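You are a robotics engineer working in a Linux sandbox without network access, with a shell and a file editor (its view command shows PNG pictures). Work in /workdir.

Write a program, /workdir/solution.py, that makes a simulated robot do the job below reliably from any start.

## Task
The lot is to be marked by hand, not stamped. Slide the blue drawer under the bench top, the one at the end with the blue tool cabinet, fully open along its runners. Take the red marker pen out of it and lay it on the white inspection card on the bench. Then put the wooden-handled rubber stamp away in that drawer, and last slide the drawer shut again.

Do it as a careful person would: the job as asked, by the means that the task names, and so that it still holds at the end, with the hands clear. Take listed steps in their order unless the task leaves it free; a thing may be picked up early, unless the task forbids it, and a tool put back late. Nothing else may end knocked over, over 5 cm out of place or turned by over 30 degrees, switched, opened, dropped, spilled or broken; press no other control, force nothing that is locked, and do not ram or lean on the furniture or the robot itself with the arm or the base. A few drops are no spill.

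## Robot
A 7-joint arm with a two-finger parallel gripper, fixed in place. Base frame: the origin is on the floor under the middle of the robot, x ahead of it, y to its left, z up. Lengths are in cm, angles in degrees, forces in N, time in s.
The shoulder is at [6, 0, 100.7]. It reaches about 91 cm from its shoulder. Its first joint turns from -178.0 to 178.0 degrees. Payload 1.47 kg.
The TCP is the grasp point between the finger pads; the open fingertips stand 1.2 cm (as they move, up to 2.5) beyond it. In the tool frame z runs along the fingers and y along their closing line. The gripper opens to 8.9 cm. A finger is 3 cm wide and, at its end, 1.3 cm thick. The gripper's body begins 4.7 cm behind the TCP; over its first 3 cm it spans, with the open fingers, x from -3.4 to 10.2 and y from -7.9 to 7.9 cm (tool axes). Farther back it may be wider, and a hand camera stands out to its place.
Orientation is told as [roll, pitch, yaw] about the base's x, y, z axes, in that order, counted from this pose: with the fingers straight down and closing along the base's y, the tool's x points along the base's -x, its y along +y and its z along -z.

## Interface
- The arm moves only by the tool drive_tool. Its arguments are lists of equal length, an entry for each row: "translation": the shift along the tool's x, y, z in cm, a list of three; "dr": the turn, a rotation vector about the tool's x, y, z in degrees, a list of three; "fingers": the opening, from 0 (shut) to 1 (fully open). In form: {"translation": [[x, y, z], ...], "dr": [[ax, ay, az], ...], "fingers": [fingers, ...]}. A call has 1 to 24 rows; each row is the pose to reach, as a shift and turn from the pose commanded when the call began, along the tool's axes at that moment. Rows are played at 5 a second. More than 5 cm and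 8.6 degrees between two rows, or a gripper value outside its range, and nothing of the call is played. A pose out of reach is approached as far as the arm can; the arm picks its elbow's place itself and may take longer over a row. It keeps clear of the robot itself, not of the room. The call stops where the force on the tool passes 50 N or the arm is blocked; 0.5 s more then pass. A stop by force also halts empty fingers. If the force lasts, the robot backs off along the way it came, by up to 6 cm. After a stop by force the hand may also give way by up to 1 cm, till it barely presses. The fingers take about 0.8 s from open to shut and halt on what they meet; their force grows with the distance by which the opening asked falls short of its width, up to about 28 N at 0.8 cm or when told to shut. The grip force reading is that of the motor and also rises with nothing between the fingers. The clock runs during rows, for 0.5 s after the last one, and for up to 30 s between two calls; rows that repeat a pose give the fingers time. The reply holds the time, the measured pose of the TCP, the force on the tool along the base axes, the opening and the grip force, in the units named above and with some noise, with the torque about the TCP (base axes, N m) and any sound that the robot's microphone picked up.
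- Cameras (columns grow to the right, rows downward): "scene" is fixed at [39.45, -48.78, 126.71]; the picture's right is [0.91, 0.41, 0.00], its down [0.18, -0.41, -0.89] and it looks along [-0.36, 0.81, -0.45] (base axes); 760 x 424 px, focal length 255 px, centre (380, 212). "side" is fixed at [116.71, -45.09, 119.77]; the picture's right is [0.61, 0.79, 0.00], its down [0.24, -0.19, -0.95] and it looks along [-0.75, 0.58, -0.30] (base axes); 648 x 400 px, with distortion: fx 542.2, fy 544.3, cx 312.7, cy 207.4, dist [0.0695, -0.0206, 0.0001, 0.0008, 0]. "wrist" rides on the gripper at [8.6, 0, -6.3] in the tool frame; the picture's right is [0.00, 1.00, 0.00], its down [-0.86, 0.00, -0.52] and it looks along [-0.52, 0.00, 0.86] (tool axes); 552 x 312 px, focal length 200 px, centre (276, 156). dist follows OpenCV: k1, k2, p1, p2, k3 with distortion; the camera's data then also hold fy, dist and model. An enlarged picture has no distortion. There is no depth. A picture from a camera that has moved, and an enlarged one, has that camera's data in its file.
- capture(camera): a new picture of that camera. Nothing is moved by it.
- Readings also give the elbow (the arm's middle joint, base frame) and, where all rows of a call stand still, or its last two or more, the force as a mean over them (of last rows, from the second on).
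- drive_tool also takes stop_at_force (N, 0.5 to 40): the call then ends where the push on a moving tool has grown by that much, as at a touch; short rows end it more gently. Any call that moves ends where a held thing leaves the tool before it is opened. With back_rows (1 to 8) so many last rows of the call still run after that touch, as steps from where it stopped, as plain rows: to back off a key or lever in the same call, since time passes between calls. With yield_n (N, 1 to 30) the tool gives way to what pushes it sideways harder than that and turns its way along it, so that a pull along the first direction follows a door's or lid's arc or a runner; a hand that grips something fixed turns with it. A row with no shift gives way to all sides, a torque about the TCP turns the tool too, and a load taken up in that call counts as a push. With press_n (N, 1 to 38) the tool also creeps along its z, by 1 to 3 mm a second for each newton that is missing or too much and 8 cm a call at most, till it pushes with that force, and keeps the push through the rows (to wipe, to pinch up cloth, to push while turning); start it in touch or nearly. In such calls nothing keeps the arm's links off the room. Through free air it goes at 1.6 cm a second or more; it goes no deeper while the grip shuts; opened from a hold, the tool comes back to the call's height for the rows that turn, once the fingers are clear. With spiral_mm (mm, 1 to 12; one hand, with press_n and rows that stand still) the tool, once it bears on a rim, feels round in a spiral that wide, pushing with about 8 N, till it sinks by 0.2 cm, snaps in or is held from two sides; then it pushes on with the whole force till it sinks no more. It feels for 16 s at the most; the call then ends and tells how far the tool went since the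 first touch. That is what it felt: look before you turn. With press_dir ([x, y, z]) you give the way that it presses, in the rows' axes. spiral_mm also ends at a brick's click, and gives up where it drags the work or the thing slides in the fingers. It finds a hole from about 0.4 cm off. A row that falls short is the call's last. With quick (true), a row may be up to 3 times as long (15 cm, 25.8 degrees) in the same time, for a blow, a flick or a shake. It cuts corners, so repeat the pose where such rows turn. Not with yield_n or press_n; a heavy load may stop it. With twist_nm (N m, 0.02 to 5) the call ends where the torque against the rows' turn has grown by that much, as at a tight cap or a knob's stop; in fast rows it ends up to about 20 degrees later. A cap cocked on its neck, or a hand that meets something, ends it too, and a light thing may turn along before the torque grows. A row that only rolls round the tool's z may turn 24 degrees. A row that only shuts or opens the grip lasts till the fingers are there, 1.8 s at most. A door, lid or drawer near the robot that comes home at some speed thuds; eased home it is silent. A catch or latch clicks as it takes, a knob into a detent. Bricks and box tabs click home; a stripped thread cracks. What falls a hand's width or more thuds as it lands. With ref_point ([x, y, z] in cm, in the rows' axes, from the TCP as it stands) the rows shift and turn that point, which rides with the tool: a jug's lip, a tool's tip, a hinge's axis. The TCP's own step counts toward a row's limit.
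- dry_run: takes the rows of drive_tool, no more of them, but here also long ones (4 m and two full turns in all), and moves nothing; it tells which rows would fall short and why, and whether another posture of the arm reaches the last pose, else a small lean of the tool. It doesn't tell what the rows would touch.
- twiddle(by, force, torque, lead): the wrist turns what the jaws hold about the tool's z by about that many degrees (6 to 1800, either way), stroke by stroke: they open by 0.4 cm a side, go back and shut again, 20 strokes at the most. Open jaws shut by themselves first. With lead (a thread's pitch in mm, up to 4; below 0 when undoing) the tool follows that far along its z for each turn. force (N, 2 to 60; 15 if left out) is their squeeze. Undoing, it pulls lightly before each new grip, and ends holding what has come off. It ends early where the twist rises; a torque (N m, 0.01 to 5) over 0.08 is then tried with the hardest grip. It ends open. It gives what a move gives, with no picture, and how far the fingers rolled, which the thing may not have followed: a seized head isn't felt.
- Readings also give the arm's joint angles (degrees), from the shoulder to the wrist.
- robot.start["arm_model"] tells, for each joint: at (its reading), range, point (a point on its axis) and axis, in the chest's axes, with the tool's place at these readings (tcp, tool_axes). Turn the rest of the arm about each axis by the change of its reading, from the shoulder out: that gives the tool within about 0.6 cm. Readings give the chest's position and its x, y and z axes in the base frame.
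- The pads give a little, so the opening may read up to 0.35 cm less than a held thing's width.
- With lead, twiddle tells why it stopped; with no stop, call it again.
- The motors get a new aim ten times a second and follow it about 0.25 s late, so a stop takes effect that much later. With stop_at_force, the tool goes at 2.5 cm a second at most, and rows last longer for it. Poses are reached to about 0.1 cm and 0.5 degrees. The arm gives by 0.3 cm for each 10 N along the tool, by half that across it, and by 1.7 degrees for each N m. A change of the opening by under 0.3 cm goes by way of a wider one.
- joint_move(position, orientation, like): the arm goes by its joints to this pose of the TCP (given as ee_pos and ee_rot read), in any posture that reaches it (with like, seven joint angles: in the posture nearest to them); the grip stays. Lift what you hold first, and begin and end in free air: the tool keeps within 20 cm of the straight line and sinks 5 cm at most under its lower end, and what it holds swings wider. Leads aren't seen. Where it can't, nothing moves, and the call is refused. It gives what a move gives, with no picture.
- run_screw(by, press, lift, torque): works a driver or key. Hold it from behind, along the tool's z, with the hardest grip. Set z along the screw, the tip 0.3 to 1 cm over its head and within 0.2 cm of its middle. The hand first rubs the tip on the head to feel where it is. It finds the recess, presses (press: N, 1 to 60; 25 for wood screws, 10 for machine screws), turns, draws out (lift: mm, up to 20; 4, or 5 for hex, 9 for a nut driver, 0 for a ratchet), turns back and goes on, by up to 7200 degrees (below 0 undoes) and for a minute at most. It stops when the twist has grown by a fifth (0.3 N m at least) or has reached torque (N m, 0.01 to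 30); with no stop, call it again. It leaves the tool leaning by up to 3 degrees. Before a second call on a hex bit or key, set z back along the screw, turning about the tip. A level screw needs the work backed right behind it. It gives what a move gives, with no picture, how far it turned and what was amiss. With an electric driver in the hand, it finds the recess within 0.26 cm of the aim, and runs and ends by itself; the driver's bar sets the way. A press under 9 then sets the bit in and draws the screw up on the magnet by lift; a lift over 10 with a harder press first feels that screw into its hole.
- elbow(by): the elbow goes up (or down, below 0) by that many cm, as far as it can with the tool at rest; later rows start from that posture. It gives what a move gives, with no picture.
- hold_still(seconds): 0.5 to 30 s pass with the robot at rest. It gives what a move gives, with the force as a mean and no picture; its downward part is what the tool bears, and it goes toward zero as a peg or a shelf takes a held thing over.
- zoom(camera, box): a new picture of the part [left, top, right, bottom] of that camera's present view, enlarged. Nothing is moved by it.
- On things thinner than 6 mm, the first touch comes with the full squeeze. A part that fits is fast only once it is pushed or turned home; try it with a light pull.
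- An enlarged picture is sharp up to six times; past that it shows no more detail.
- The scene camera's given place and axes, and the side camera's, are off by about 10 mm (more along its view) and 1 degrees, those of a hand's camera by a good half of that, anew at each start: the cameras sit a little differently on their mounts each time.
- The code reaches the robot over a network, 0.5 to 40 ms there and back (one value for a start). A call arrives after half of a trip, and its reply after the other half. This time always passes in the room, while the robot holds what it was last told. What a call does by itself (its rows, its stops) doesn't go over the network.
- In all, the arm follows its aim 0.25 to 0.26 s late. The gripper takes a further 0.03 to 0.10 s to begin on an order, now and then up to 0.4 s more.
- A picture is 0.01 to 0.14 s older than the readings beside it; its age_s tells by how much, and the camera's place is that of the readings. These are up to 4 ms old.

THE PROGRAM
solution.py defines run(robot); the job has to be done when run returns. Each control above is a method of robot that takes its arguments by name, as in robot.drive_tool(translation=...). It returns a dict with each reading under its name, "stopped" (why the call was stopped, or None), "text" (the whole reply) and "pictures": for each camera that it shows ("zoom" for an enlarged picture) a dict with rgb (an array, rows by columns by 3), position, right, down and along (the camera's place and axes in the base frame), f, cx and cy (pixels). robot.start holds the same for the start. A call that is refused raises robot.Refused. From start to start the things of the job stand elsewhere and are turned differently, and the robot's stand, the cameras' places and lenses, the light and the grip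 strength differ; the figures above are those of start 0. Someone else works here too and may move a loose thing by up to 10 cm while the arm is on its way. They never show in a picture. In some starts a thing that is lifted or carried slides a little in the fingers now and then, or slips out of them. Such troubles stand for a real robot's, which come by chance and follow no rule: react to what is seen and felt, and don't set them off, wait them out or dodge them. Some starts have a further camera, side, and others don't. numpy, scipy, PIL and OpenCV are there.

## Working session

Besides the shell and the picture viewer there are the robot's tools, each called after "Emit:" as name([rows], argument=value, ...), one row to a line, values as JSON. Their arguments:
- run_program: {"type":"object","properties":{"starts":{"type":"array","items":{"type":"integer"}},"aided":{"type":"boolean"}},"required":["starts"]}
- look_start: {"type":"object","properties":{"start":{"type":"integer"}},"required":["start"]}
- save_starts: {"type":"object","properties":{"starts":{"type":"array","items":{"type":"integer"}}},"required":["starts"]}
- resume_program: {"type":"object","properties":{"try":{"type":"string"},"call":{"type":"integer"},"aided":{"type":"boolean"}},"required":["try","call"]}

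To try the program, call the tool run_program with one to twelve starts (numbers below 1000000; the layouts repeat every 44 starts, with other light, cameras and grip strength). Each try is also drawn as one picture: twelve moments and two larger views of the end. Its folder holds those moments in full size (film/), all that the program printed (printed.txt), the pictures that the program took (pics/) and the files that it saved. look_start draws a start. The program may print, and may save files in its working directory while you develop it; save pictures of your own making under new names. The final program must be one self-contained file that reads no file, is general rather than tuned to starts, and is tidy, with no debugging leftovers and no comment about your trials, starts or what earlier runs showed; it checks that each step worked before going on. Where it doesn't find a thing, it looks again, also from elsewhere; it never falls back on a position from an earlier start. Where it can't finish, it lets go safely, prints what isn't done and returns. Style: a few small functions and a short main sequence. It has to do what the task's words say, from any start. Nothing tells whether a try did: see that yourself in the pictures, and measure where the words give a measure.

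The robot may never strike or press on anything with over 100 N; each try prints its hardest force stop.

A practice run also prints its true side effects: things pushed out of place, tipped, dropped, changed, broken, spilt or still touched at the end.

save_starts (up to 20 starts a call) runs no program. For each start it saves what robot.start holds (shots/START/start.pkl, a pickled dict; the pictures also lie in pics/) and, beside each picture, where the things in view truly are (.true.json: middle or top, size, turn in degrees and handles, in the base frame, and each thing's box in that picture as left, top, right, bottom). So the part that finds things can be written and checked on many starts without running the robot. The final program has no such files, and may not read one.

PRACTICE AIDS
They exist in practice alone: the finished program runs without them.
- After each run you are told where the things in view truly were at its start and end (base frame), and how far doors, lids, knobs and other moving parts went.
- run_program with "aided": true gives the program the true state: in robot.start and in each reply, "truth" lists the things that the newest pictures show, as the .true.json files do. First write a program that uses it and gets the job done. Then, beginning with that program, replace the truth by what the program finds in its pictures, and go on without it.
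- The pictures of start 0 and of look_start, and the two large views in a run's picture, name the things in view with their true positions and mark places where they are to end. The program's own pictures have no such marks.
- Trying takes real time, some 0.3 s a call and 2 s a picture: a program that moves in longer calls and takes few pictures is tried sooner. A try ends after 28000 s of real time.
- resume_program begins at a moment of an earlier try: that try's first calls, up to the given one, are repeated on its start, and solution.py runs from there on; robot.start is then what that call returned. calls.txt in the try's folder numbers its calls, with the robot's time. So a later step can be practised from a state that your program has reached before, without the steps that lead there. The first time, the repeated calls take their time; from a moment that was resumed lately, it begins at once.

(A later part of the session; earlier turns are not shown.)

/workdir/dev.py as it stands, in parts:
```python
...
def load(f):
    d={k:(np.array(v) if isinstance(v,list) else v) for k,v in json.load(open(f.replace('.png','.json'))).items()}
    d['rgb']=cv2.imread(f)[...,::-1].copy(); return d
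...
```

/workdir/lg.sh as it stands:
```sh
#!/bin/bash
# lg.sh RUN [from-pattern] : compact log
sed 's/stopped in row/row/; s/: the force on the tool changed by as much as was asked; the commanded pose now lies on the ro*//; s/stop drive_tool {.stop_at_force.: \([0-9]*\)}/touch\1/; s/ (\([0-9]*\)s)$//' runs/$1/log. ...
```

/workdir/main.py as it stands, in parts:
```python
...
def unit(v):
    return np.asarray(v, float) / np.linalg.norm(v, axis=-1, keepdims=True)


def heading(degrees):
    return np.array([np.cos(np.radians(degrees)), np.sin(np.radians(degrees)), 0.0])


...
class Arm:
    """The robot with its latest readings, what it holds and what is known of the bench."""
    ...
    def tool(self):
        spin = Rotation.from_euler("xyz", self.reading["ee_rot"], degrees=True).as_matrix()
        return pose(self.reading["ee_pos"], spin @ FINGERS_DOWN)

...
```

```bash
cd /workdir && ./lg.sh 032_start135 'slide_drawer' | grep -v 'held' | head -64 | cut -c1-110; head -12 runs/032_start150/log.txt | cut -c1-120; for r in 149 151 156; do ./lg.sh 032_start$r 'handle_grasp out 38' | grep -v see | head -5;  tail -n 12 runs/032_start$r/calls.txt | awk '{printf "%s@%s:%s ",$1,$2,substr($4,1,5)}'; echo; done
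```

```text
   51 slide_drawer done
   51   see#4 marker f200 0.00   
   55   see#5 marker f200 0.90  [-14.7 -28.4  69.4] yaw -24 err [0.22 0.16] -0 tilt 0
   55   see#6 marker f374 0.95  [-14.7 -28.3  69.4] yaw -24 err [0.22 0.23] 0 tilt 0
   55 difficulty firm 7.81
   55 difficulty pinch 1.63
   55 plan_move marker  grasp [0.  1.4 3.4] tilt 30 -> [ -8.9 -16.2  69.4] carry z 72
   68   see#7 marker f200 0.91  [-14.6 -28.2  69.4] yaw -23 err [0.28 0.3 ] 1 tilt 0
   68   touch2 row 21 [-0.2, -0.6, 1.1] 2.41
   75   stop drive_tool {'stop_at_force': 1.5} row 5 [0.1, 0.7, 1.0] 1.84
   76   shut gap 1.48 [0.3, -0.8, 2.8] z 72.62
   78 pick_up True gap 1.48
   80 carry False gap 1.25 at [-13.7 -26.5  74.5]
   84   see#8 marker f200 0.92  [-14.9 -28.4  69.4] yaw -22 err [0.12 0.18] -0 tilt 18
   84 difficulty firm 11.47
   84 difficulty pinch 1.80
   84 plan_move marker  grasp [-2.   1.1  3.3] tilt 26 -> [ -8.9 -16.2  69.4] carry z 72
   94   see#9 marker f200 0.97  [-14.8 -28.2  69.4] yaw -22 err [0.18 0.32] 0 tilt 18
   95   touch2 row 21 [0.4, 0.0, 0.7] 2.44
  101   stop drive_tool {'stop_at_force': 1.5} row 4 [-0.3, 0.2, 0.6] 1.84
  102   shut gap 1.57 [-2.0, -1.3, 4.8] z 72.66
  103 pick_up True gap 1.57
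  106 carry False gap 1.25 at [-15.9 -25.8  74.8]
  110   see#10 marker f200 0.97  [-14.9 -28.1  69.4] yaw -23 err [0.11 0.19] 0 tilt 18
  110 difficulty firm 5.44
  110 difficulty pinch 1.54
  110 plan_move marker  grasp [0.  1.4 3.4] tilt 30 -> [ -1.4 -16.2  69.4] carry z 72
  119   see#11 marker f200 0.93  [-14.7 -28.   69.4] yaw -22 err [0.27 0.36] 1 tilt 18
  120   touch2 row 21 [-1.0, -0.8, 0.1] 2.42
  126   stop drive_tool {'stop_at_force': 1.5} row 3 [0.4, 0.0, 1.5] 1.84
  128   shut gap 1.41 [-0.9, -0.7, 3.7] z 72.70
  129 pick_up True gap 1.41
  131 carry False gap 1.26 at [-13.7 -26.4  74.6]
  135   see#12 marker f200 0.95  [-14.8 -28.1  69.4] yaw -22 err [0.08 0.18] -1 tilt 18
  135 difficulty firm 11.23
  135 difficulty pinch 1.53
  135 plan_move marker  grasp [0.  1.4 3.4] tilt 30 -> [ -1.4 -16.2  69.4] carry z 72
  144   see#13 marker f200 0.95  [-14.6 -27.9  69.4] yaw -21 err [0.3  0.35] 0 tilt 18
  146   touch2 row 21 [-0.5, -0.3, 1.0] 2.42
  152   stop drive_tool {'stop_at_force': 1.5} row 4 [-0.7, -0.6, 0.3] 1.84
  153   shut gap 1.3 [-0.5, -0.3, 2.3] z 72.76
  159 pick_up False gap 2.38
  159   see#14 marker f200 0.94  [-14.8 -28.   69.4] yaw -21 err [0.15 0.24] 0 tilt 18
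  159 difficulty firm 8.95
  159 difficulty pinch 2.51
  159 plan_move marker  grasp [-2.   0.8  3.2] tilt 20 -> [ -1.4 -16.2  69.4] carry z 72
  168   see#15 marker f200 0.96  [-14.7 -27.9  69.4] yaw -21 err [0.15 0.33] 0 tilt 18
  169   touch2 row 21 [0.0, -0.4, 0.7] 2.38
  174   MOVED marker pen [0.2 0.3 0. ] 1
  175   stop drive_tool {'stop_at_force': 1.5} row 4 [-0.1, 0.9, -0.3] 1.82
  176   shut gap 1.68 [-0.2, -0.1, 0.8] z 72.37
  177 pick_up True gap 1.68
  182 carry True gap 1.68 at [-10.9 -25.4  75.4]
  184 carry True gap 1.68 at [-11.  -25.5  75.2]
  184   touch3 row 9 [0.2, 0.2, 0.7] 1.68
  191   see#16 marker f200 0.95  [ -8.8 -26.2  69.4] yaw 1 err [0.06 0.23] 0 tilt 0
  191 plan_move marker  grasp [ 2.6 -0.   2.9] tilt 38 -> [-2.  33.9 85.1] carry z 89
  202   see#17 marker f200 0.96  [ -8.8 -26.3  69.4] yaw 0 err [0.1 0.1] -0 tilt 0
  203   touch2 row 21 [-0.2, -0.2, 1.1] 2.99
  208   shut gap 1.98 [0.2, -0.9, 1.3] z 72.32
  210 pick_up True gap 1.98
  219 carry True gap 1.98 at [-3.2 31.6 91.6]
  219   see#18 card f200 0.60  [-1.9 33.9 85. ] yaw -177 err [ 0.06 -0.11] 0 tilt 0
  219   see#19 stamp f200 0.00   
    7   REFUSED joint_move it found no way there; nothing moved
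    8   REFUSED joint_move it found no way there; nothing moved
   10   REFUSED joint_move it found no way there; nothing moved
   11   REFUSED joint_move it found no way there; nothing moved
   12   REFUSED joint_move it found no way there; nothing moved
   13   REFUSED joint_move it found no way there; nothing moved
   20 bench_direction 44.9 n3 (4s)
   25 find_bench n4 shoulder [-60.2 -41.3 100.7] (5s)
   34 mount_error [ 0.37  0.43 -0.77 -0.76 -0.61 -0.08] doubt 0.014 n6 (2s)
   34   see#0 card f200 0.99  [-15.7   8.9  85. ] yaw 54 err [ 0.03 -0.05] -0 tilt 0
   34   see#1 card f351 0.99  [-15.8   8.8  85. ] yaw 54 err [-0.1  -0.12] 0 tilt 0
   34   see#2 stamp f200 0.58  [-11.1  23.8  85. ] yaw -91 err [-0.02 -0.14] -6 tilt 0
  149 handle_grasp out 38.0 reach 0.0 tilt 50 j [ 48.  21.  -0. 129. -65.  57.  54.]
  161   shut gap 1.12 [-0.3, 0.7, 1.1] z 75.26
  172   touch10 row 24 [0.0, 0.6, 0.4] 1.12
  172   text heard: thud
  180 slide_drawer done
88@154.3:joint 89@155.6:joint 90@157.6:joint 91@160.9:drive 92@162.3:drive 93@166.4:drive 94@171.7:drive 95@177.0:drive 96@178.5:drive 97@179.6:drive 98@182.9:joint 99@182.9:captu 
  180 handle_grasp out 38.0 reach 0.0 tilt 50 j [-114.   59.    1.   63.   44.   85.  -39.]
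  190   shut gap 1.14 [-0.6, 0.3, 1.2] z 75.21
  201   text heard: thud
  206   touch10 row 9 [-1.6, -0.1, 0.2] 1.14
  211 slide_drawer done
107@185.8:joint 108@187.0:joint 109@190.5:drive 110@191.8:drive 111@195.9:drive 112@201.2:drive 113@206.5:drive 114@208.8:drive 115@210.1:drive 116@211.1:drive 117@214.3:joint 118@214.3:captu 
  140 handle_grasp out 38.0 reach 0.0 tilt 50 j [-61.  28.   0. 117.  54.  65. -53.]
  150   shut gap 1.19 [-0.4, 0.4, 0.3] z 75.21
  160   touch10 row 23 [-2.5, 0.5, 0.7] 1.19
  160   text heard: thud
  168 slide_drawer done
81@143.4:drive 82@145.2:joint 83@146.3:joint 84@149.7:drive 85@151.0:drive 86@155.2:drive 87@160.5:drive 88@165.6:drive 89@166.9:drive 90@168.0:drive 91@171.3:joint 92@171.3:captu 
```

```bash
cd /workdir && (cat main.py; cat <<'E'

def run(robot):
    np.set_printoptions(precision=2, suppress=True)
    arm = Arm(robot); arm.opening = 0
    way = heading(0)
    t = [x for x in robot.capture(camera='scene')['truth'] if x['name'] == 'right bench drawer'][0]; print(t)
    way = unit((np.array(t['centre']) - t['handles'][0]) * [1, 1, 0]); p0 = arm.tool[:3, 3]
    for i in range(14):
        d = arm.tool[:3, :3].T @ way
        r = arm.reading = robot.drive_tool(translation=[(d * .08 * k).tolist() for k in range(1, 6)], dr=[[0, 0, 0]] * 5, fingers=[0] * 5, stop_at_force=10)
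        t = [x for x in r['truth'] if x['name'] == 'right bench drawer'][0]
        print('%.2f' % ((arm.tool[:3, 3] - p0) @ way), '%.2f' % ((t['handles'][0] - arm.tool[:3, 3]) @ way), t.get('slid', t.get('value')), np.array(r['ft_force']) @ way, r['finger_gap'], r['grip_force'], 'thud' in r['text'], bool(r['stopped']))
        if r['stopped']: break
E
) > solution.py
```

```text
(no output)
```

Emit:
resume_program(try="032_start151", call=111, aided=true)

```text
start 151: the program ran to its end; ended at 219 s after 15 calls; force stops 0; side effects: bench drawer right is still touched; picture: runs/033_start151/film.png
truly, at the start (base frame, cm): right bench drawer middle [61.5, -62.0, 72.6], slid to 0.0 (shut 0.0, open 38.0); inspection card middle [61.0, -60.5, 85.1], turned -171.0 degrees; rubber stamp middle [60.1, -24.5, 88.9], turned -159.0 degrees
truly, at the end (base frame, cm): right bench drawer middle [61.5, -62.0, 72.6], slid to 0.01 (shut 0.0, open 38.0); inspection card middle [61.0, -60.5, 85.1], turned -171.0 degrees; rubber stamp middle [52.1, -36.7, 88.9], turned -162.0 degrees
truly, parts that move: right bench drawer slides from 0 (shut) to 380 (open) mm: 0 at the start, 0 to 380 on the way, 0.1 at the end; parts scale tare button slides from 0 (shut) to 2 (open) mm: -0 at the start, -0 to -0 on the way, -0 at the end
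{'name': 'right bench drawer', 'centre': [58.2, -62.0, 72.6], 'handles': [[38.3, -62.0, 74.5]], 'moves': 'slides', 'axis': [-1.0, 0.0, 0.0], 'now': 3.31, 'shut_open': [0.0, 38.0]}
0.32 0.78 None -5.7 1.14 28.2 False False
0.60 0.80 None -5.0 1.14 27.8 False False
1.21 0.79 None -4.2 1.14 27.9 False False
1.42 0.78 None -4.4 1.14 27.7 False False
1.81 0.79 None -5.7 1.14 27.6 False False
2.25 0.75 None -4.4 1.14 28.0 False False
2.66 0.74 None -4.3 1.14 27.8 False False
3.12 0.78 None -4.6 1.14 27.4 False False
3.30 0.80 None -8.1 1.14 27.9 False False
3.31 0.79 None -13.2 1.14 28.1 False False
3.31 0.79 None -18.3 1.14 28.5 False False
3.33 0.77 None -22.8 1.14 27.8 False False
3.47 0.63 None -24.5 1.14 27.9 False False
3.57 0.53 None 1.8 1.14 28.4 False True
```

```bash
cd /workdir && cat main.py harness.py > solution.py; python3 - <<'E'
import pickle,glob,numpy as np
np.set_printoptions(precision=2,suppress=True,linewidth=170)
R=[]
for f in sorted(glob.glob('runs/02[4-9]*/looks.pkl')+glob.glob('runs/03[0-2]*/looks.pkl')):
    for L in pickle.load(open(f,'rb')):
        t=L['truth']
        if L['name']!='marker' or L['frame'] is None or L['score']<.6 or not t or len(L['load']): continue
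        F=L['frame']; e=F[:3,3]-t['centre']; e[2]=0
        if np.linalg.norm(e)>1: continue
        v=L['picture']['position']-F[:3,3]; B=L['bench']
        R.append((F[2,3]>80,t['tilt'],v[2],*(e@F[:3,:2]),*(v@F[:3,:2]/v[2]),*(e@B[:3,:2]),F[:3,0]@B[:3,0],L['picture']['f'],t['centre'][2]-F[2,3]))
R=np.array(R); print(len(R))
for top in (0,1):
  for near in (0,1):
    for sgn in (1,-1):
        m=(R[:,0]==top)&((R[:,2]<25)==near)&(R[:,1]<5)&(R[:,9]*sgn>0)
        if m.sum()<4: continue
        r=R[m]; A=np.c_[np.ones(len(r)),r[:,6]]; c=np.linalg.lstsq(A,r[:,4],rcond=None)[0]
        print('top',top,'near',near,'cap right',sgn,len(r),'e own',r[:,3:5].mean(0),r[:,3:5].std(0),'e bench',r[:,7:9].mean(0),'across ~ 1,slope',c,'res',(r[:,4]-A@c).std().round(2),'zc',r[:,11].mean().round(2))
E
```

```text
638
top 0 near 0 cap right 1 113 e own [-0.02  0.19] [0.09 0.1 ] e bench [-0.01  0.18] across ~ 1,slope [0.14 0.3 ] res 0.09 zc 0.9
top 0 near 0 cap right -1 92 e own [0.01 0.04] [0.08 0.12] e bench [ 0.02 -0.02] across ~ 1,slope [0.1  0.52] res 0.1 zc 0.9
top 0 near 1 cap right 1 61 e own [-0.05  0.16] [0.11 0.09] e bench [-0.04  0.14] across ~ 1,slope [0.13 0.18] res 0.08 zc 0.9
top 0 near 1 cap right -1 49 e own [-0.    0.07] [0.08 0.1 ] e bench [ 0.02 -0.06] across ~ 1,slope [0.09 0.2 ] res 0.09 zc 0.9
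top 1 near 0 cap right 1 33 e own [-0.03  0.13] [0.09 0.12] e bench [-0.09  0.08] across ~ 1,slope [ 0.05 -0.63] res 0.11 zc 1.1
top 1 near 0 cap right -1 23 e own [-0.15  0.08] [0.14 0.12] e bench [0.15 0.07] across ~ 1,slope [0.05 0.32] res 0.12 zc 1.1
top 1 near 1 cap right 1 42 e own [0.   0.09] [0.22 0.1 ] e bench [-0.08  0.09] across ~ 1,slope [0.09 0.17] res 0.1 zc 1.09
top 1 near 1 cap right -1 27 e own [-0.15  0.11] [0.17 0.11] e bench [0.15 0.  ] across ~ 1,slope [0.1  0.41] res 0.11 zc 1.04
```

```bash
cd /workdir && wc -l main.py && sed -n 1,420p main.py
```

```text
1265 main.py
"""Opens the bench drawer, lays the marker on the card, puts the stamp away and shuts the drawer.

Lengths are in cm and angles in degrees. A pose or frame is a 4x4 matrix in the base frame.
"""
import itertools
from dataclasses import dataclass

import cv2
import numpy as np
from scipy import ndimage, optimize, spatial
from scipy.spatial.transform import Rotation

X, Y, UP = np.eye(3)

# The robot.
FINGERS_DOWN = np.diag([-1.0, 1.0, -1.0])
FULL_GAP = 8.85
SHOULDER = np.array([6.0, 0.0, 100.7])
OWN_STAND = [((-14, -11, 0), (17, 20, 74)), ((0, -6, 0), (12, 6, 108)), ((-12, 11, 0), (-5, 19, 160))]

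# The bench's build: heights, and distances from the middle of the drawer's handle.
BENCH_Z, HANDLE_Z, FLOOR_Z = 85.0, 74.5, 69.4
EDGE_Y, WALL_Y, WALL_X = 1.4, 5.75, 22.4
RUNNER_LENGTH, BAR_WIDTH, BAR_OPENING = 38.0, 1.2, 3.6


class Trouble(Exception):
    """A step cannot be finished."""


# ---------------------------------------------------------------- geometry

def unit(v):
    return np.asarray(v, float) / np.linalg.norm(v, axis=-1, keepdims=True)


def heading(degrees):
    return np.array([np.cos(np.radians(degrees)), np.sin(np.radians(degrees)), 0.0])


def bearing(v):
    return np.degrees(np.arctan2(v[..., 1], v[..., 0]))


def ramp(values, zero, one):
    return np.clip((values - zero) / (one - zero), 0, 1)


def spun(rotation_vectors):
    return Rotation.from_rotvec(rotation_vectors, degrees=True).as_matrix()


def turn(axis, degrees):
    return spun(unit(axis) * degrees)


def pose(place, axes=np.eye(3)):
    result = np.eye(4)
    result[:3, :3], result[:3, 3] = axes, place
    return result


def shifted(poses, by):
    result = np.array(poses)
    result[..., :3, 3] += by
    return result


def backed(tools, distance):
    """The tool poses drawn back along the fingers."""
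    return shifted(tools, -distance * tools[..., :3, 2])


def pad_upward(tools):
    """The steepest way up in the plane of the finger pads."""
    return unit(UP - tools[..., 2, 1:2] * tools[..., :3, 1])


def withdrawn(tools, distance):
    """The tool poses drawn up and back, so that the fingers slide off what lies between them."""
    return shifted(tools, distance * unit(pad_upward(tools) - 0.55 * tools[..., :3, 2]))


def at_least(poses, height):
    return shifted(poses, np.maximum(0, height - poses[..., 2, 3:]) * UP)


def apply(poses, points):
    return points @ np.swapaxes(poses[..., :3, :3], -1, -2) + poses[..., None, :3, 3]


def spin_between(start, end):
    return Rotation.from_matrix(np.swapaxes(start[..., :3, :3], -1, -2) @ end[..., :3, :3]).as_rotvec(degrees=True)


def apart(start, end):
    """How far two poses differ, with six degrees counting as a centimetre."""
    return np.linalg.norm((end - start)[..., :3, 3], axis=-1) + np.linalg.norm(spin_between(start, end), axis=-1) / 6


def between(start, end, share):
    """The poses that share of the way along straight moves from start to end."""
    result = start + share * (end - start)
    result[..., :3, :3] = start[..., :3, :3] @ spun(share * spin_between(start, end))
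    return result


def dots(xs, ys, zs):
    return np.array(list(itertools.product(xs, ys, zs)), float)


def box_edges(low, high, steps):
    """Points along the edges of a box."""
    counts = np.ceil(np.subtract(high, low) / steps).astype(int) + 1
    points = dots(*map(np.linspace, low, high, counts))
    return points[((points == low) | (points == high)).sum(1) >= 2]


def box_distance(points, boxes):
    """Distance of each point from the nearest box (low corner, high corner); negative inside."""
    nearest, columns = np.inf, np.moveaxis(points, -1, 0).astype(np.float32)
    for box in boxes:
        x, y, z = (np.maximum(low - column, column - high) for column, low, high in zip(columns, *box))
        outside = np.sqrt(np.maximum(x, 0) ** 2 + np.maximum(y, 0) ** 2 + np.maximum(z, 0) ** 2)
        nearest = np.minimum(nearest, outside + np.minimum(np.maximum(np.maximum(x, y), z), 0))
    return nearest


# ---------------------------------------------------------------- the hand and the arm

CAMERA = pose((8.6, 0, -6.3), turn(Y, -31.2) @ turn(UP, 90))


def hand_axes(yaw, pitch=0, roll=0):
    """Fingers down with the camera's side toward yaw; pitch swings the fingers that way, roll sideways."""
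    return turn(UP, yaw) @ turn(X, roll) @ turn(Y, -pitch) @ np.diag([1.0, -1.0, -1.0])


def finger_reach(gap):
    """How far the fingertips stand beyond the TCP at this opening."""
    return np.sqrt(5.47 ** 2 - (gap / 2 - 0.95) ** 2) - 3.0


def fingertips(gap):
    across = gap / 2 + np.array([0, 0.7, 1.35])
    return dots((-1.5, -0.5, 0.5, 1.5), np.r_[-across, across], [finger_reach(gap)])


def hand_outline(gap):
    """Points on the hand behind its fingertips: fingers, links, body, camera, rear block and wrist."""
    tip, link = finger_reach(gap), min(7.9, gap / 2 + 4.0)
    parts = [((-1.5, gap / 2, tip - 4), (1.5, gap / 2 + 1.35, tip - 2.2)), ((-1.2, 0, -8), (1.2, link, tip - 4.2)),
             ((-3.4, 0, -9), (3.4, 4.0, -4.7)), ((-3.4, 0, -17), (3.4, 5.6, -9)),
             ((7, 0, -8), (10.2, 1.6, -4.7)), ((-6.3, 0, -12.5), (-5, 2.2, -8)), ((-4, 0, -27), (4, 4, -17))]
    half = np.concatenate([box_edges(low, high, (2, 2, 1 if low[2] > -20 else 3)) for low, high in parts])
    return np.concatenate([half, half[half[:, 1] > 0] * [1, -1, 1]])


class Kinematics:
    """Predicts the arm's postures for many candidate paths at once."""

    def __init__(self, start, distance):
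        self.distance = distance
        model, chest = start["arm_model"], np.array(start["chest position"])
        self.zero, (self.low, self.high) = np.array(model["at"]), np.transpose(model["range"])
        self.points, self.axes = model["point"] + chest, unit(model["axis"])
        self.tool = pose(model["tcp"] + chest, np.transpose(model["tool_axes"]))

    def forward(self, joints):
        """The tool's poses, and the places and axes of the joints."""
        link, places, axes = np.tile(np.eye(4), (len(joints), 1, 1)), [], []
        for point, axis, angles in zip(self.points, self.axes, np.radians(joints - self.zero).T):
            places.append(link[:, :3, :3] @ point + link[:, :3, 3])
            axes.append(link[:, :3, :3] @ axis)
            link[:, :3, :3] = link[:, :3, :3] @ Rotation.from_rotvec(angles[:, None] * axis).as_matrix()
            link[:, :3, 3] = places[-1] - link[:, :3, :3] @ point
        return link @ self.tool, np.stack(places, 1), np.stack(axes, 1)

    def inverse(self, joints, goals, rounds, freedom=np.ones(7)):
        """The nearest postures that reach the goals, and by how much they miss."""
        for _ in range(rounds):
            tools, places, axes = self.forward(joints)
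            spin = Rotation.from_matrix(goals[:, :3, :3] @ np.swapaxes(tools[:, :3, :3], 1, 2)).as_rotvec()
            error = np.c_[(goals - tools)[:, :3, 3] / 30, spin]
            effect = np.concatenate([np.cross(axes, tools[:, None, :3, 3] - places) / 30, axes], 2) * freedom[:, None]
            gain = np.linalg.solve(np.swapaxes(effect, 1, 2) @ effect + 1e-4 * np.eye(6), error[..., None])
            step = np.degrees(effect @ gain)[..., 0] * freedom
            step /= np.maximum(1, np.abs(step).max(1, keepdims=True) / 20)
            joints = np.clip(joints + step, self.low, self.high)
        return joints, 30 * np.linalg.norm(error, axis=1)

    def elbow_up(self, goals, swivel):
        """Postures with the elbow high that reach the goals."""
        joints = np.tile([0.0, 15, swivel, 95, 0, 60, 0], (len(goals), 1))
        joints[:, 0] = bearing(backed(goals, 20)[:, :3, 3] - SHOULDER) - swivel / 2
        twist = np.swapaxes(self.forward(joints)[0], 1, 2)[:, :3, :3] @ goals[:, :3, :3]
        joints[:, 6] = np.degrees(np.arctan2(twist[:, 1, 0] - twist[:, 0, 1], twist[:, 0, 0] + twist[:, 1, 1]))
        return self.inverse(joints, goals, 25, np.array([1, 1, 0.15, 1, 1, 1, 1]))[0]

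    def strain(self, joints):
        """Grows near joint limits, full stretch, a low elbow, the robot's stand and the bench; infinite beyond them."""
        tools, places, axes = self.forward(joints)
        elbow, wrist, flange = places[:, 3], places[:, 5], places[:, 6]
        hand = apply(tools, np.array([[0, 0, 0], [6, 0, -6], [0, 0, -12], [0, 0, -25]]))
        spine = np.concatenate([hand, np.stack([elbow, (elbow + wrist) / 2, wrist], 1)], 1)
        housings = np.stack([wrist - 6 * axes[:, 5], wrist, wrist + 6 * axes[:, 5], (wrist + flange) / 2,
                             (elbow + 2 * wrist) / 3], 1)
        slack = np.c_[(np.minimum(joints - self.low, self.high - joints) - 3) / 25, (joints[:, 3] - 27) / 25,
                      (box_distance(spine, OWN_STAND) - 7) / 8, (elbow[:, 2] - 97) / 15,
                      (self.distance(housings).min(1) - 6.8) / 4]
        return np.where(slack.min(1) > 0, (np.clip(1 - slack, 0, 1) ** 2).sum(1), np.inf)

    def follow(self, joints, paths):
        """The worst strain along each path of straight moves, begun in these postures."""
        joints, miss = self.inverse(joints, paths[:, 0], 3)
        worst = np.where(miss < 0.2, self.strain(joints), np.inf)
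        for leg in range(paths.shape[1] - 1):
            start, end = paths[:, leg], paths[:, leg + 1]
            steps = int(apart(start, end).max() / 6) + 1
            for share in np.arange(1, steps + 1) / steps:
                alive = np.isfinite(worst)
                if not alive.any():
                    return worst
                moved, miss = self.inverse(joints[alive], between(start[alive], end[alive], share), 4)
                smooth = (miss < 0.2) & (np.abs(moved - joints[alive]).max(1) < 50)
                worst[alive] = np.maximum(worst[alive], np.where(smooth, self.strain(moved), np.inf))
                joints[alive] = moved
        return worst

    def choose(self, paths, costs, joints=None):
        """The cost, index and first posture of the best path; with joints, every path begins in that posture."""
        usable, best = np.flatnonzero(np.isfinite(costs)), (np.inf, None, None)
        for swivel in () if not len(usable) else (0, -45, 45) if joints is None else (0,):
            begin = self.elbow_up(paths[usable, 0], swivel) if joints is None else np.tile(joints, (len(usable), 1))
            totals = self.follow(begin, paths[usable]) + costs[usable] + abs(swivel) / 150
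            if totals.min() < best[0]:
                best = (totals.min(), usable[totals.argmin()], begin[totals.argmin()])
        return best


class Arm:
    """The robot with its latest readings, what it holds and what is known of the bench."""

    def __init__(self, robot):
        self.robot, self.reading = robot, robot.start
        self.model = Kinematics(robot.start, self.distance)
        self.opening = FULL_GAP
        self.mount_error = np.zeros(6)
        self.load = np.zeros((0, 3))
        self.bench = None

    @property
    def tool(self):
        spin = Rotation.from_euler("xyz", self.reading["ee_rot"], degrees=True).as_matrix()
        return pose(self.reading["ee_pos"], spin @ FINGERS_DOWN)

    @property
    def joints(self):
        return np.array(self.reading["joint angles"], float)

    @property
    def gap(self):
        return self.reading["finger_gap"]

    def photo(self):
        return corrected(self.robot.capture(camera="wrist")["pictures"]["wrist"], self.mount_error)

    def close_up(self, picture, point, zoom):
        """An enlarged picture of the part of the present one that shows the point."""
        size = np.array(picture["rgb"].shape[1::-1])
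        half = size / 2 / zoom
        middle = np.clip(project(picture, point), half, size - half)
        reply = self.robot.zoom(camera="wrist", box=np.r_[middle - half, middle + half].tolist())
        return corrected(reply["pictures"]["zoom"], self.mount_error, picture)

    def distance(self, points, besides=None):
        """Distance from the furniture and the things on it; till they are known, from a safe height."""
        return self.bench.distance(points, besides) if self.bench else points[..., 2] - 99

    def clearance(self, tools, gap, besides=None):
        """How far the hand stays from everything, in each pose."""
        return self.distance(apply(tools, hand_outline(gap)), besides).min(-1)

    def line(self, goal, step=3.0, **options):
        """Moves straight to the goal; tells whether it got there without a stop."""
        while True:
            rest, spin = (np.linalg.inv(self.tool) @ goal)[:3, 3], spin_between(self.tool, goal)
            rows = int(max(np.linalg.norm(rest) / step, np.linalg.norm(spin) / 6)) + 1
            shares = np.arange(1, min(rows, 24) + 1)[:, None] / rows
            before = self.tool
            self.reading = self.robot.drive_tool(translation=(shares * rest).tolist(), dr=(shares * spin).tolist(),
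                                                 fingers=[self.opening / FULL_GAP] * len(shares), **options)
            if self.reading["stopped"] or rows <= 24 or apart(before, self.tool) < 1:
                return rows <= 24 and not self.reading["stopped"]

    def fingers(self, opening, **options):
        self.opening = opening
        self.reading = self.robot.drive_tool(translation=[[0, 0, 0]] * 2, dr=[[0, 0, 0]] * 2,
                                             fingers=[opening / FULL_GAP] * 2, **options)

    def raised(self, joints, height):
        """A posture like this one with the hand higher and nearer to the shoulder."""
        tool = self.model.forward(joints[None])[0]
        offset = (tool[0, :3, 3] - SHOULDER) * [1, 1, 0]
        pull = max(0, np.linalg.norm(offset) - 55) * 0.6 * unit(offset)
        return self.model.inverse(joints[None], shifted(at_least(tool, height), -pull), 20)[0][0]

    def routes(self, joints):
        """Chains of postures that lead to this one, the clearest first."""
        routes = [[self.joints, joints]]
        for height in (100, 110, 120):
            leave, arrive = self.raised(self.joints, height), self.raised(joints, height)
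            routes += [[self.joints, *via, joints] for via in ([leave], [arrive], [leave, arrive])]

        def tightness(route):
            way = np.concatenate([np.linspace(a, b, 20) for a, b in zip(route, route[1:])])
            free = self.clearance(self.model.forward(way)[0], self.opening)
            wanted = min(7, free[0] - 0.5, free[-1] - 0.5)
            return max(0, wanted - free.min()) + 3 * np.isinf(self.model.strain(way)).mean()

        return sorted(routes, key=tightness)

    def travel(self, joints):
        """Goes to a posture by the joints; tells whether it got there."""
        for attempt in range(3):
            route = self.routes(joints)[attempt]
            try:
                for start, end in zip(route, route[1:]):
                    for posture in np.linspace(start, end, int(np.abs((end - start)[:6]).max() / 45) + 2)[1:]:
                        tool = self.model.forward(posture[None])[0][0]
                        angles = Rotation.from_matrix(tool[:3, :3] @ FINGERS_DOWN).as_euler("xyz", degrees=True)
                        self.reading = self.robot.joint_move(position=tool[:3, 3].tolist(), orientation=angles.tolist(),
                                                             like=posture.tolist())
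                        if self.reading["stopped"]:
                            raise Trouble("the arm met something on its way")
                return True
            except self.robot.Refused:
                continue
        return False

    def view(self, eye, target, wide):
        """Brings the hand camera to the eye, or near it, with the target in its picture and wide running across it."""
        tools, costs = [], []
        for pull, spin in itertools.product((0, 0.1, 0.2, 0.35, 0.5), range(0, 360, 20)):
            place = eye + pull * (SHOULDER - eye) * [1, 1, 0]
            along = unit(target - place)
            right = turn(along, spin) @ unit(np.cross(along, UP + 1e-3 * X))
            tools.append(pose(place, np.c_[right, np.cross(along, right), along] @ turn(X, -8)) @ np.linalg.inv(CAMERA))
            costs.append(8 * pull + 1.5 - 1.5 * (right @ wide) ** 2 + apart(self.tool, tools[-1]) / 150)
        tools = np.array(tools)
        costs = np.where(self.clearance(tools, self.opening) > 4, costs, np.inf)
        _, _, joints = self.model.choose(tools[:, None], costs)
        return joints is not None and self.travel(joints)


# ---------------------------------------------------------------- pictures

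def corrected(picture, error, whole=None):
    """The picture with its camera shifted and turned by the error of its mount."""
    camera = pose(picture["position"], np.c_[picture["right"], picture["down"], picture["along"]])
    mount = camera if whole is None else whole["mount"]
    right, down, along, position = (mount @ pose(error[:3], spun(error[3:])) @ np.linalg.inv(mount) @ camera)[:3].T
    return dict(picture, mount=mount, position=position, right=right, down=down, along=along)


def project(picture, points):
    offset = points - picture["position"]
    depth = np.maximum(offset @ picture["along"], 1e-3)[..., None]
    slopes = offset @ np.c_[picture["right"], picture["down"]] / depth
    return slopes * picture["f"] + [picture["cx"] - 0.5, picture["cy"] - 0.5]


def ground(picture, pixels, height):
    """Where the pixels' rays meet the level plane at this height."""
    slopes = (np.asarray(pixels) + 0.5 - [picture["cx"], picture["cy"]]) / picture["f"]
    rays = picture["along"] + slopes @ np.array([picture["right"], picture["down"]])
    return picture["position"] + rays * (height - picture["position"][2]) / np.minimum(rays[..., 2:], -1e-3)


def sample(picture, image, points):
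    """The image's values where the points show; not a number outside the picture."""
    pixels = np.clip(project(picture, points), -9, 9999).astype(np.float32)
    return cv2.remap(np.float32(image), np.array(pixels, ndmin=3), None, cv2.INTER_LINEAR,
                     borderValue=np.nan).reshape(points.shape[:-1])


def blueness(picture):
    red, _, blue = np.float32(picture["rgb"]).transpose(2, 0, 1)
    return (blue - red) / (blue + red + 8)


# ---------------------------------------------------------------- the bench

class Bench:
    """The bench's frame (x to the right, y into it, from under the shut drawer's handle) and what is on it."""

    def __init__(self, handle, inward):
        self.set_frame(handle, inward)
        self.out = 0.0
        self.wood = None
        self.things = []
        self.clutter = {BENCH_Z: np.zeros((1, 3)), FLOOR_Z: np.zeros((1, 3))}

    def set_frame(self, handle, inward):
        self.right, self.inward = np.cross(inward, UP), inward
        self.frame = pose(handle * [1, 1, 0], np.c_[self.right, inward, UP])

    def point(self, x, y, z):
        return self.frame[:3] @ [x, y, z, 1]

    def local(self, points):
        return (points - self.frame[:3, 3]) @ self.frame[:3, :3]

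    def grid(self, low, high, height, step):
        """Points on a level rectangle; rows run along the bench."""
        xs, ys = np.meshgrid(np.arange(low[0], high[0], step), np.arange(low[1], high[1], step))
        return xs[..., None] * self.right + ys[..., None] * self.inward + self.point(0, 0, height)

    def extent(self, level):
        """The corners of the working part of the bench top, or of the open part of the drawer's floor."""
```

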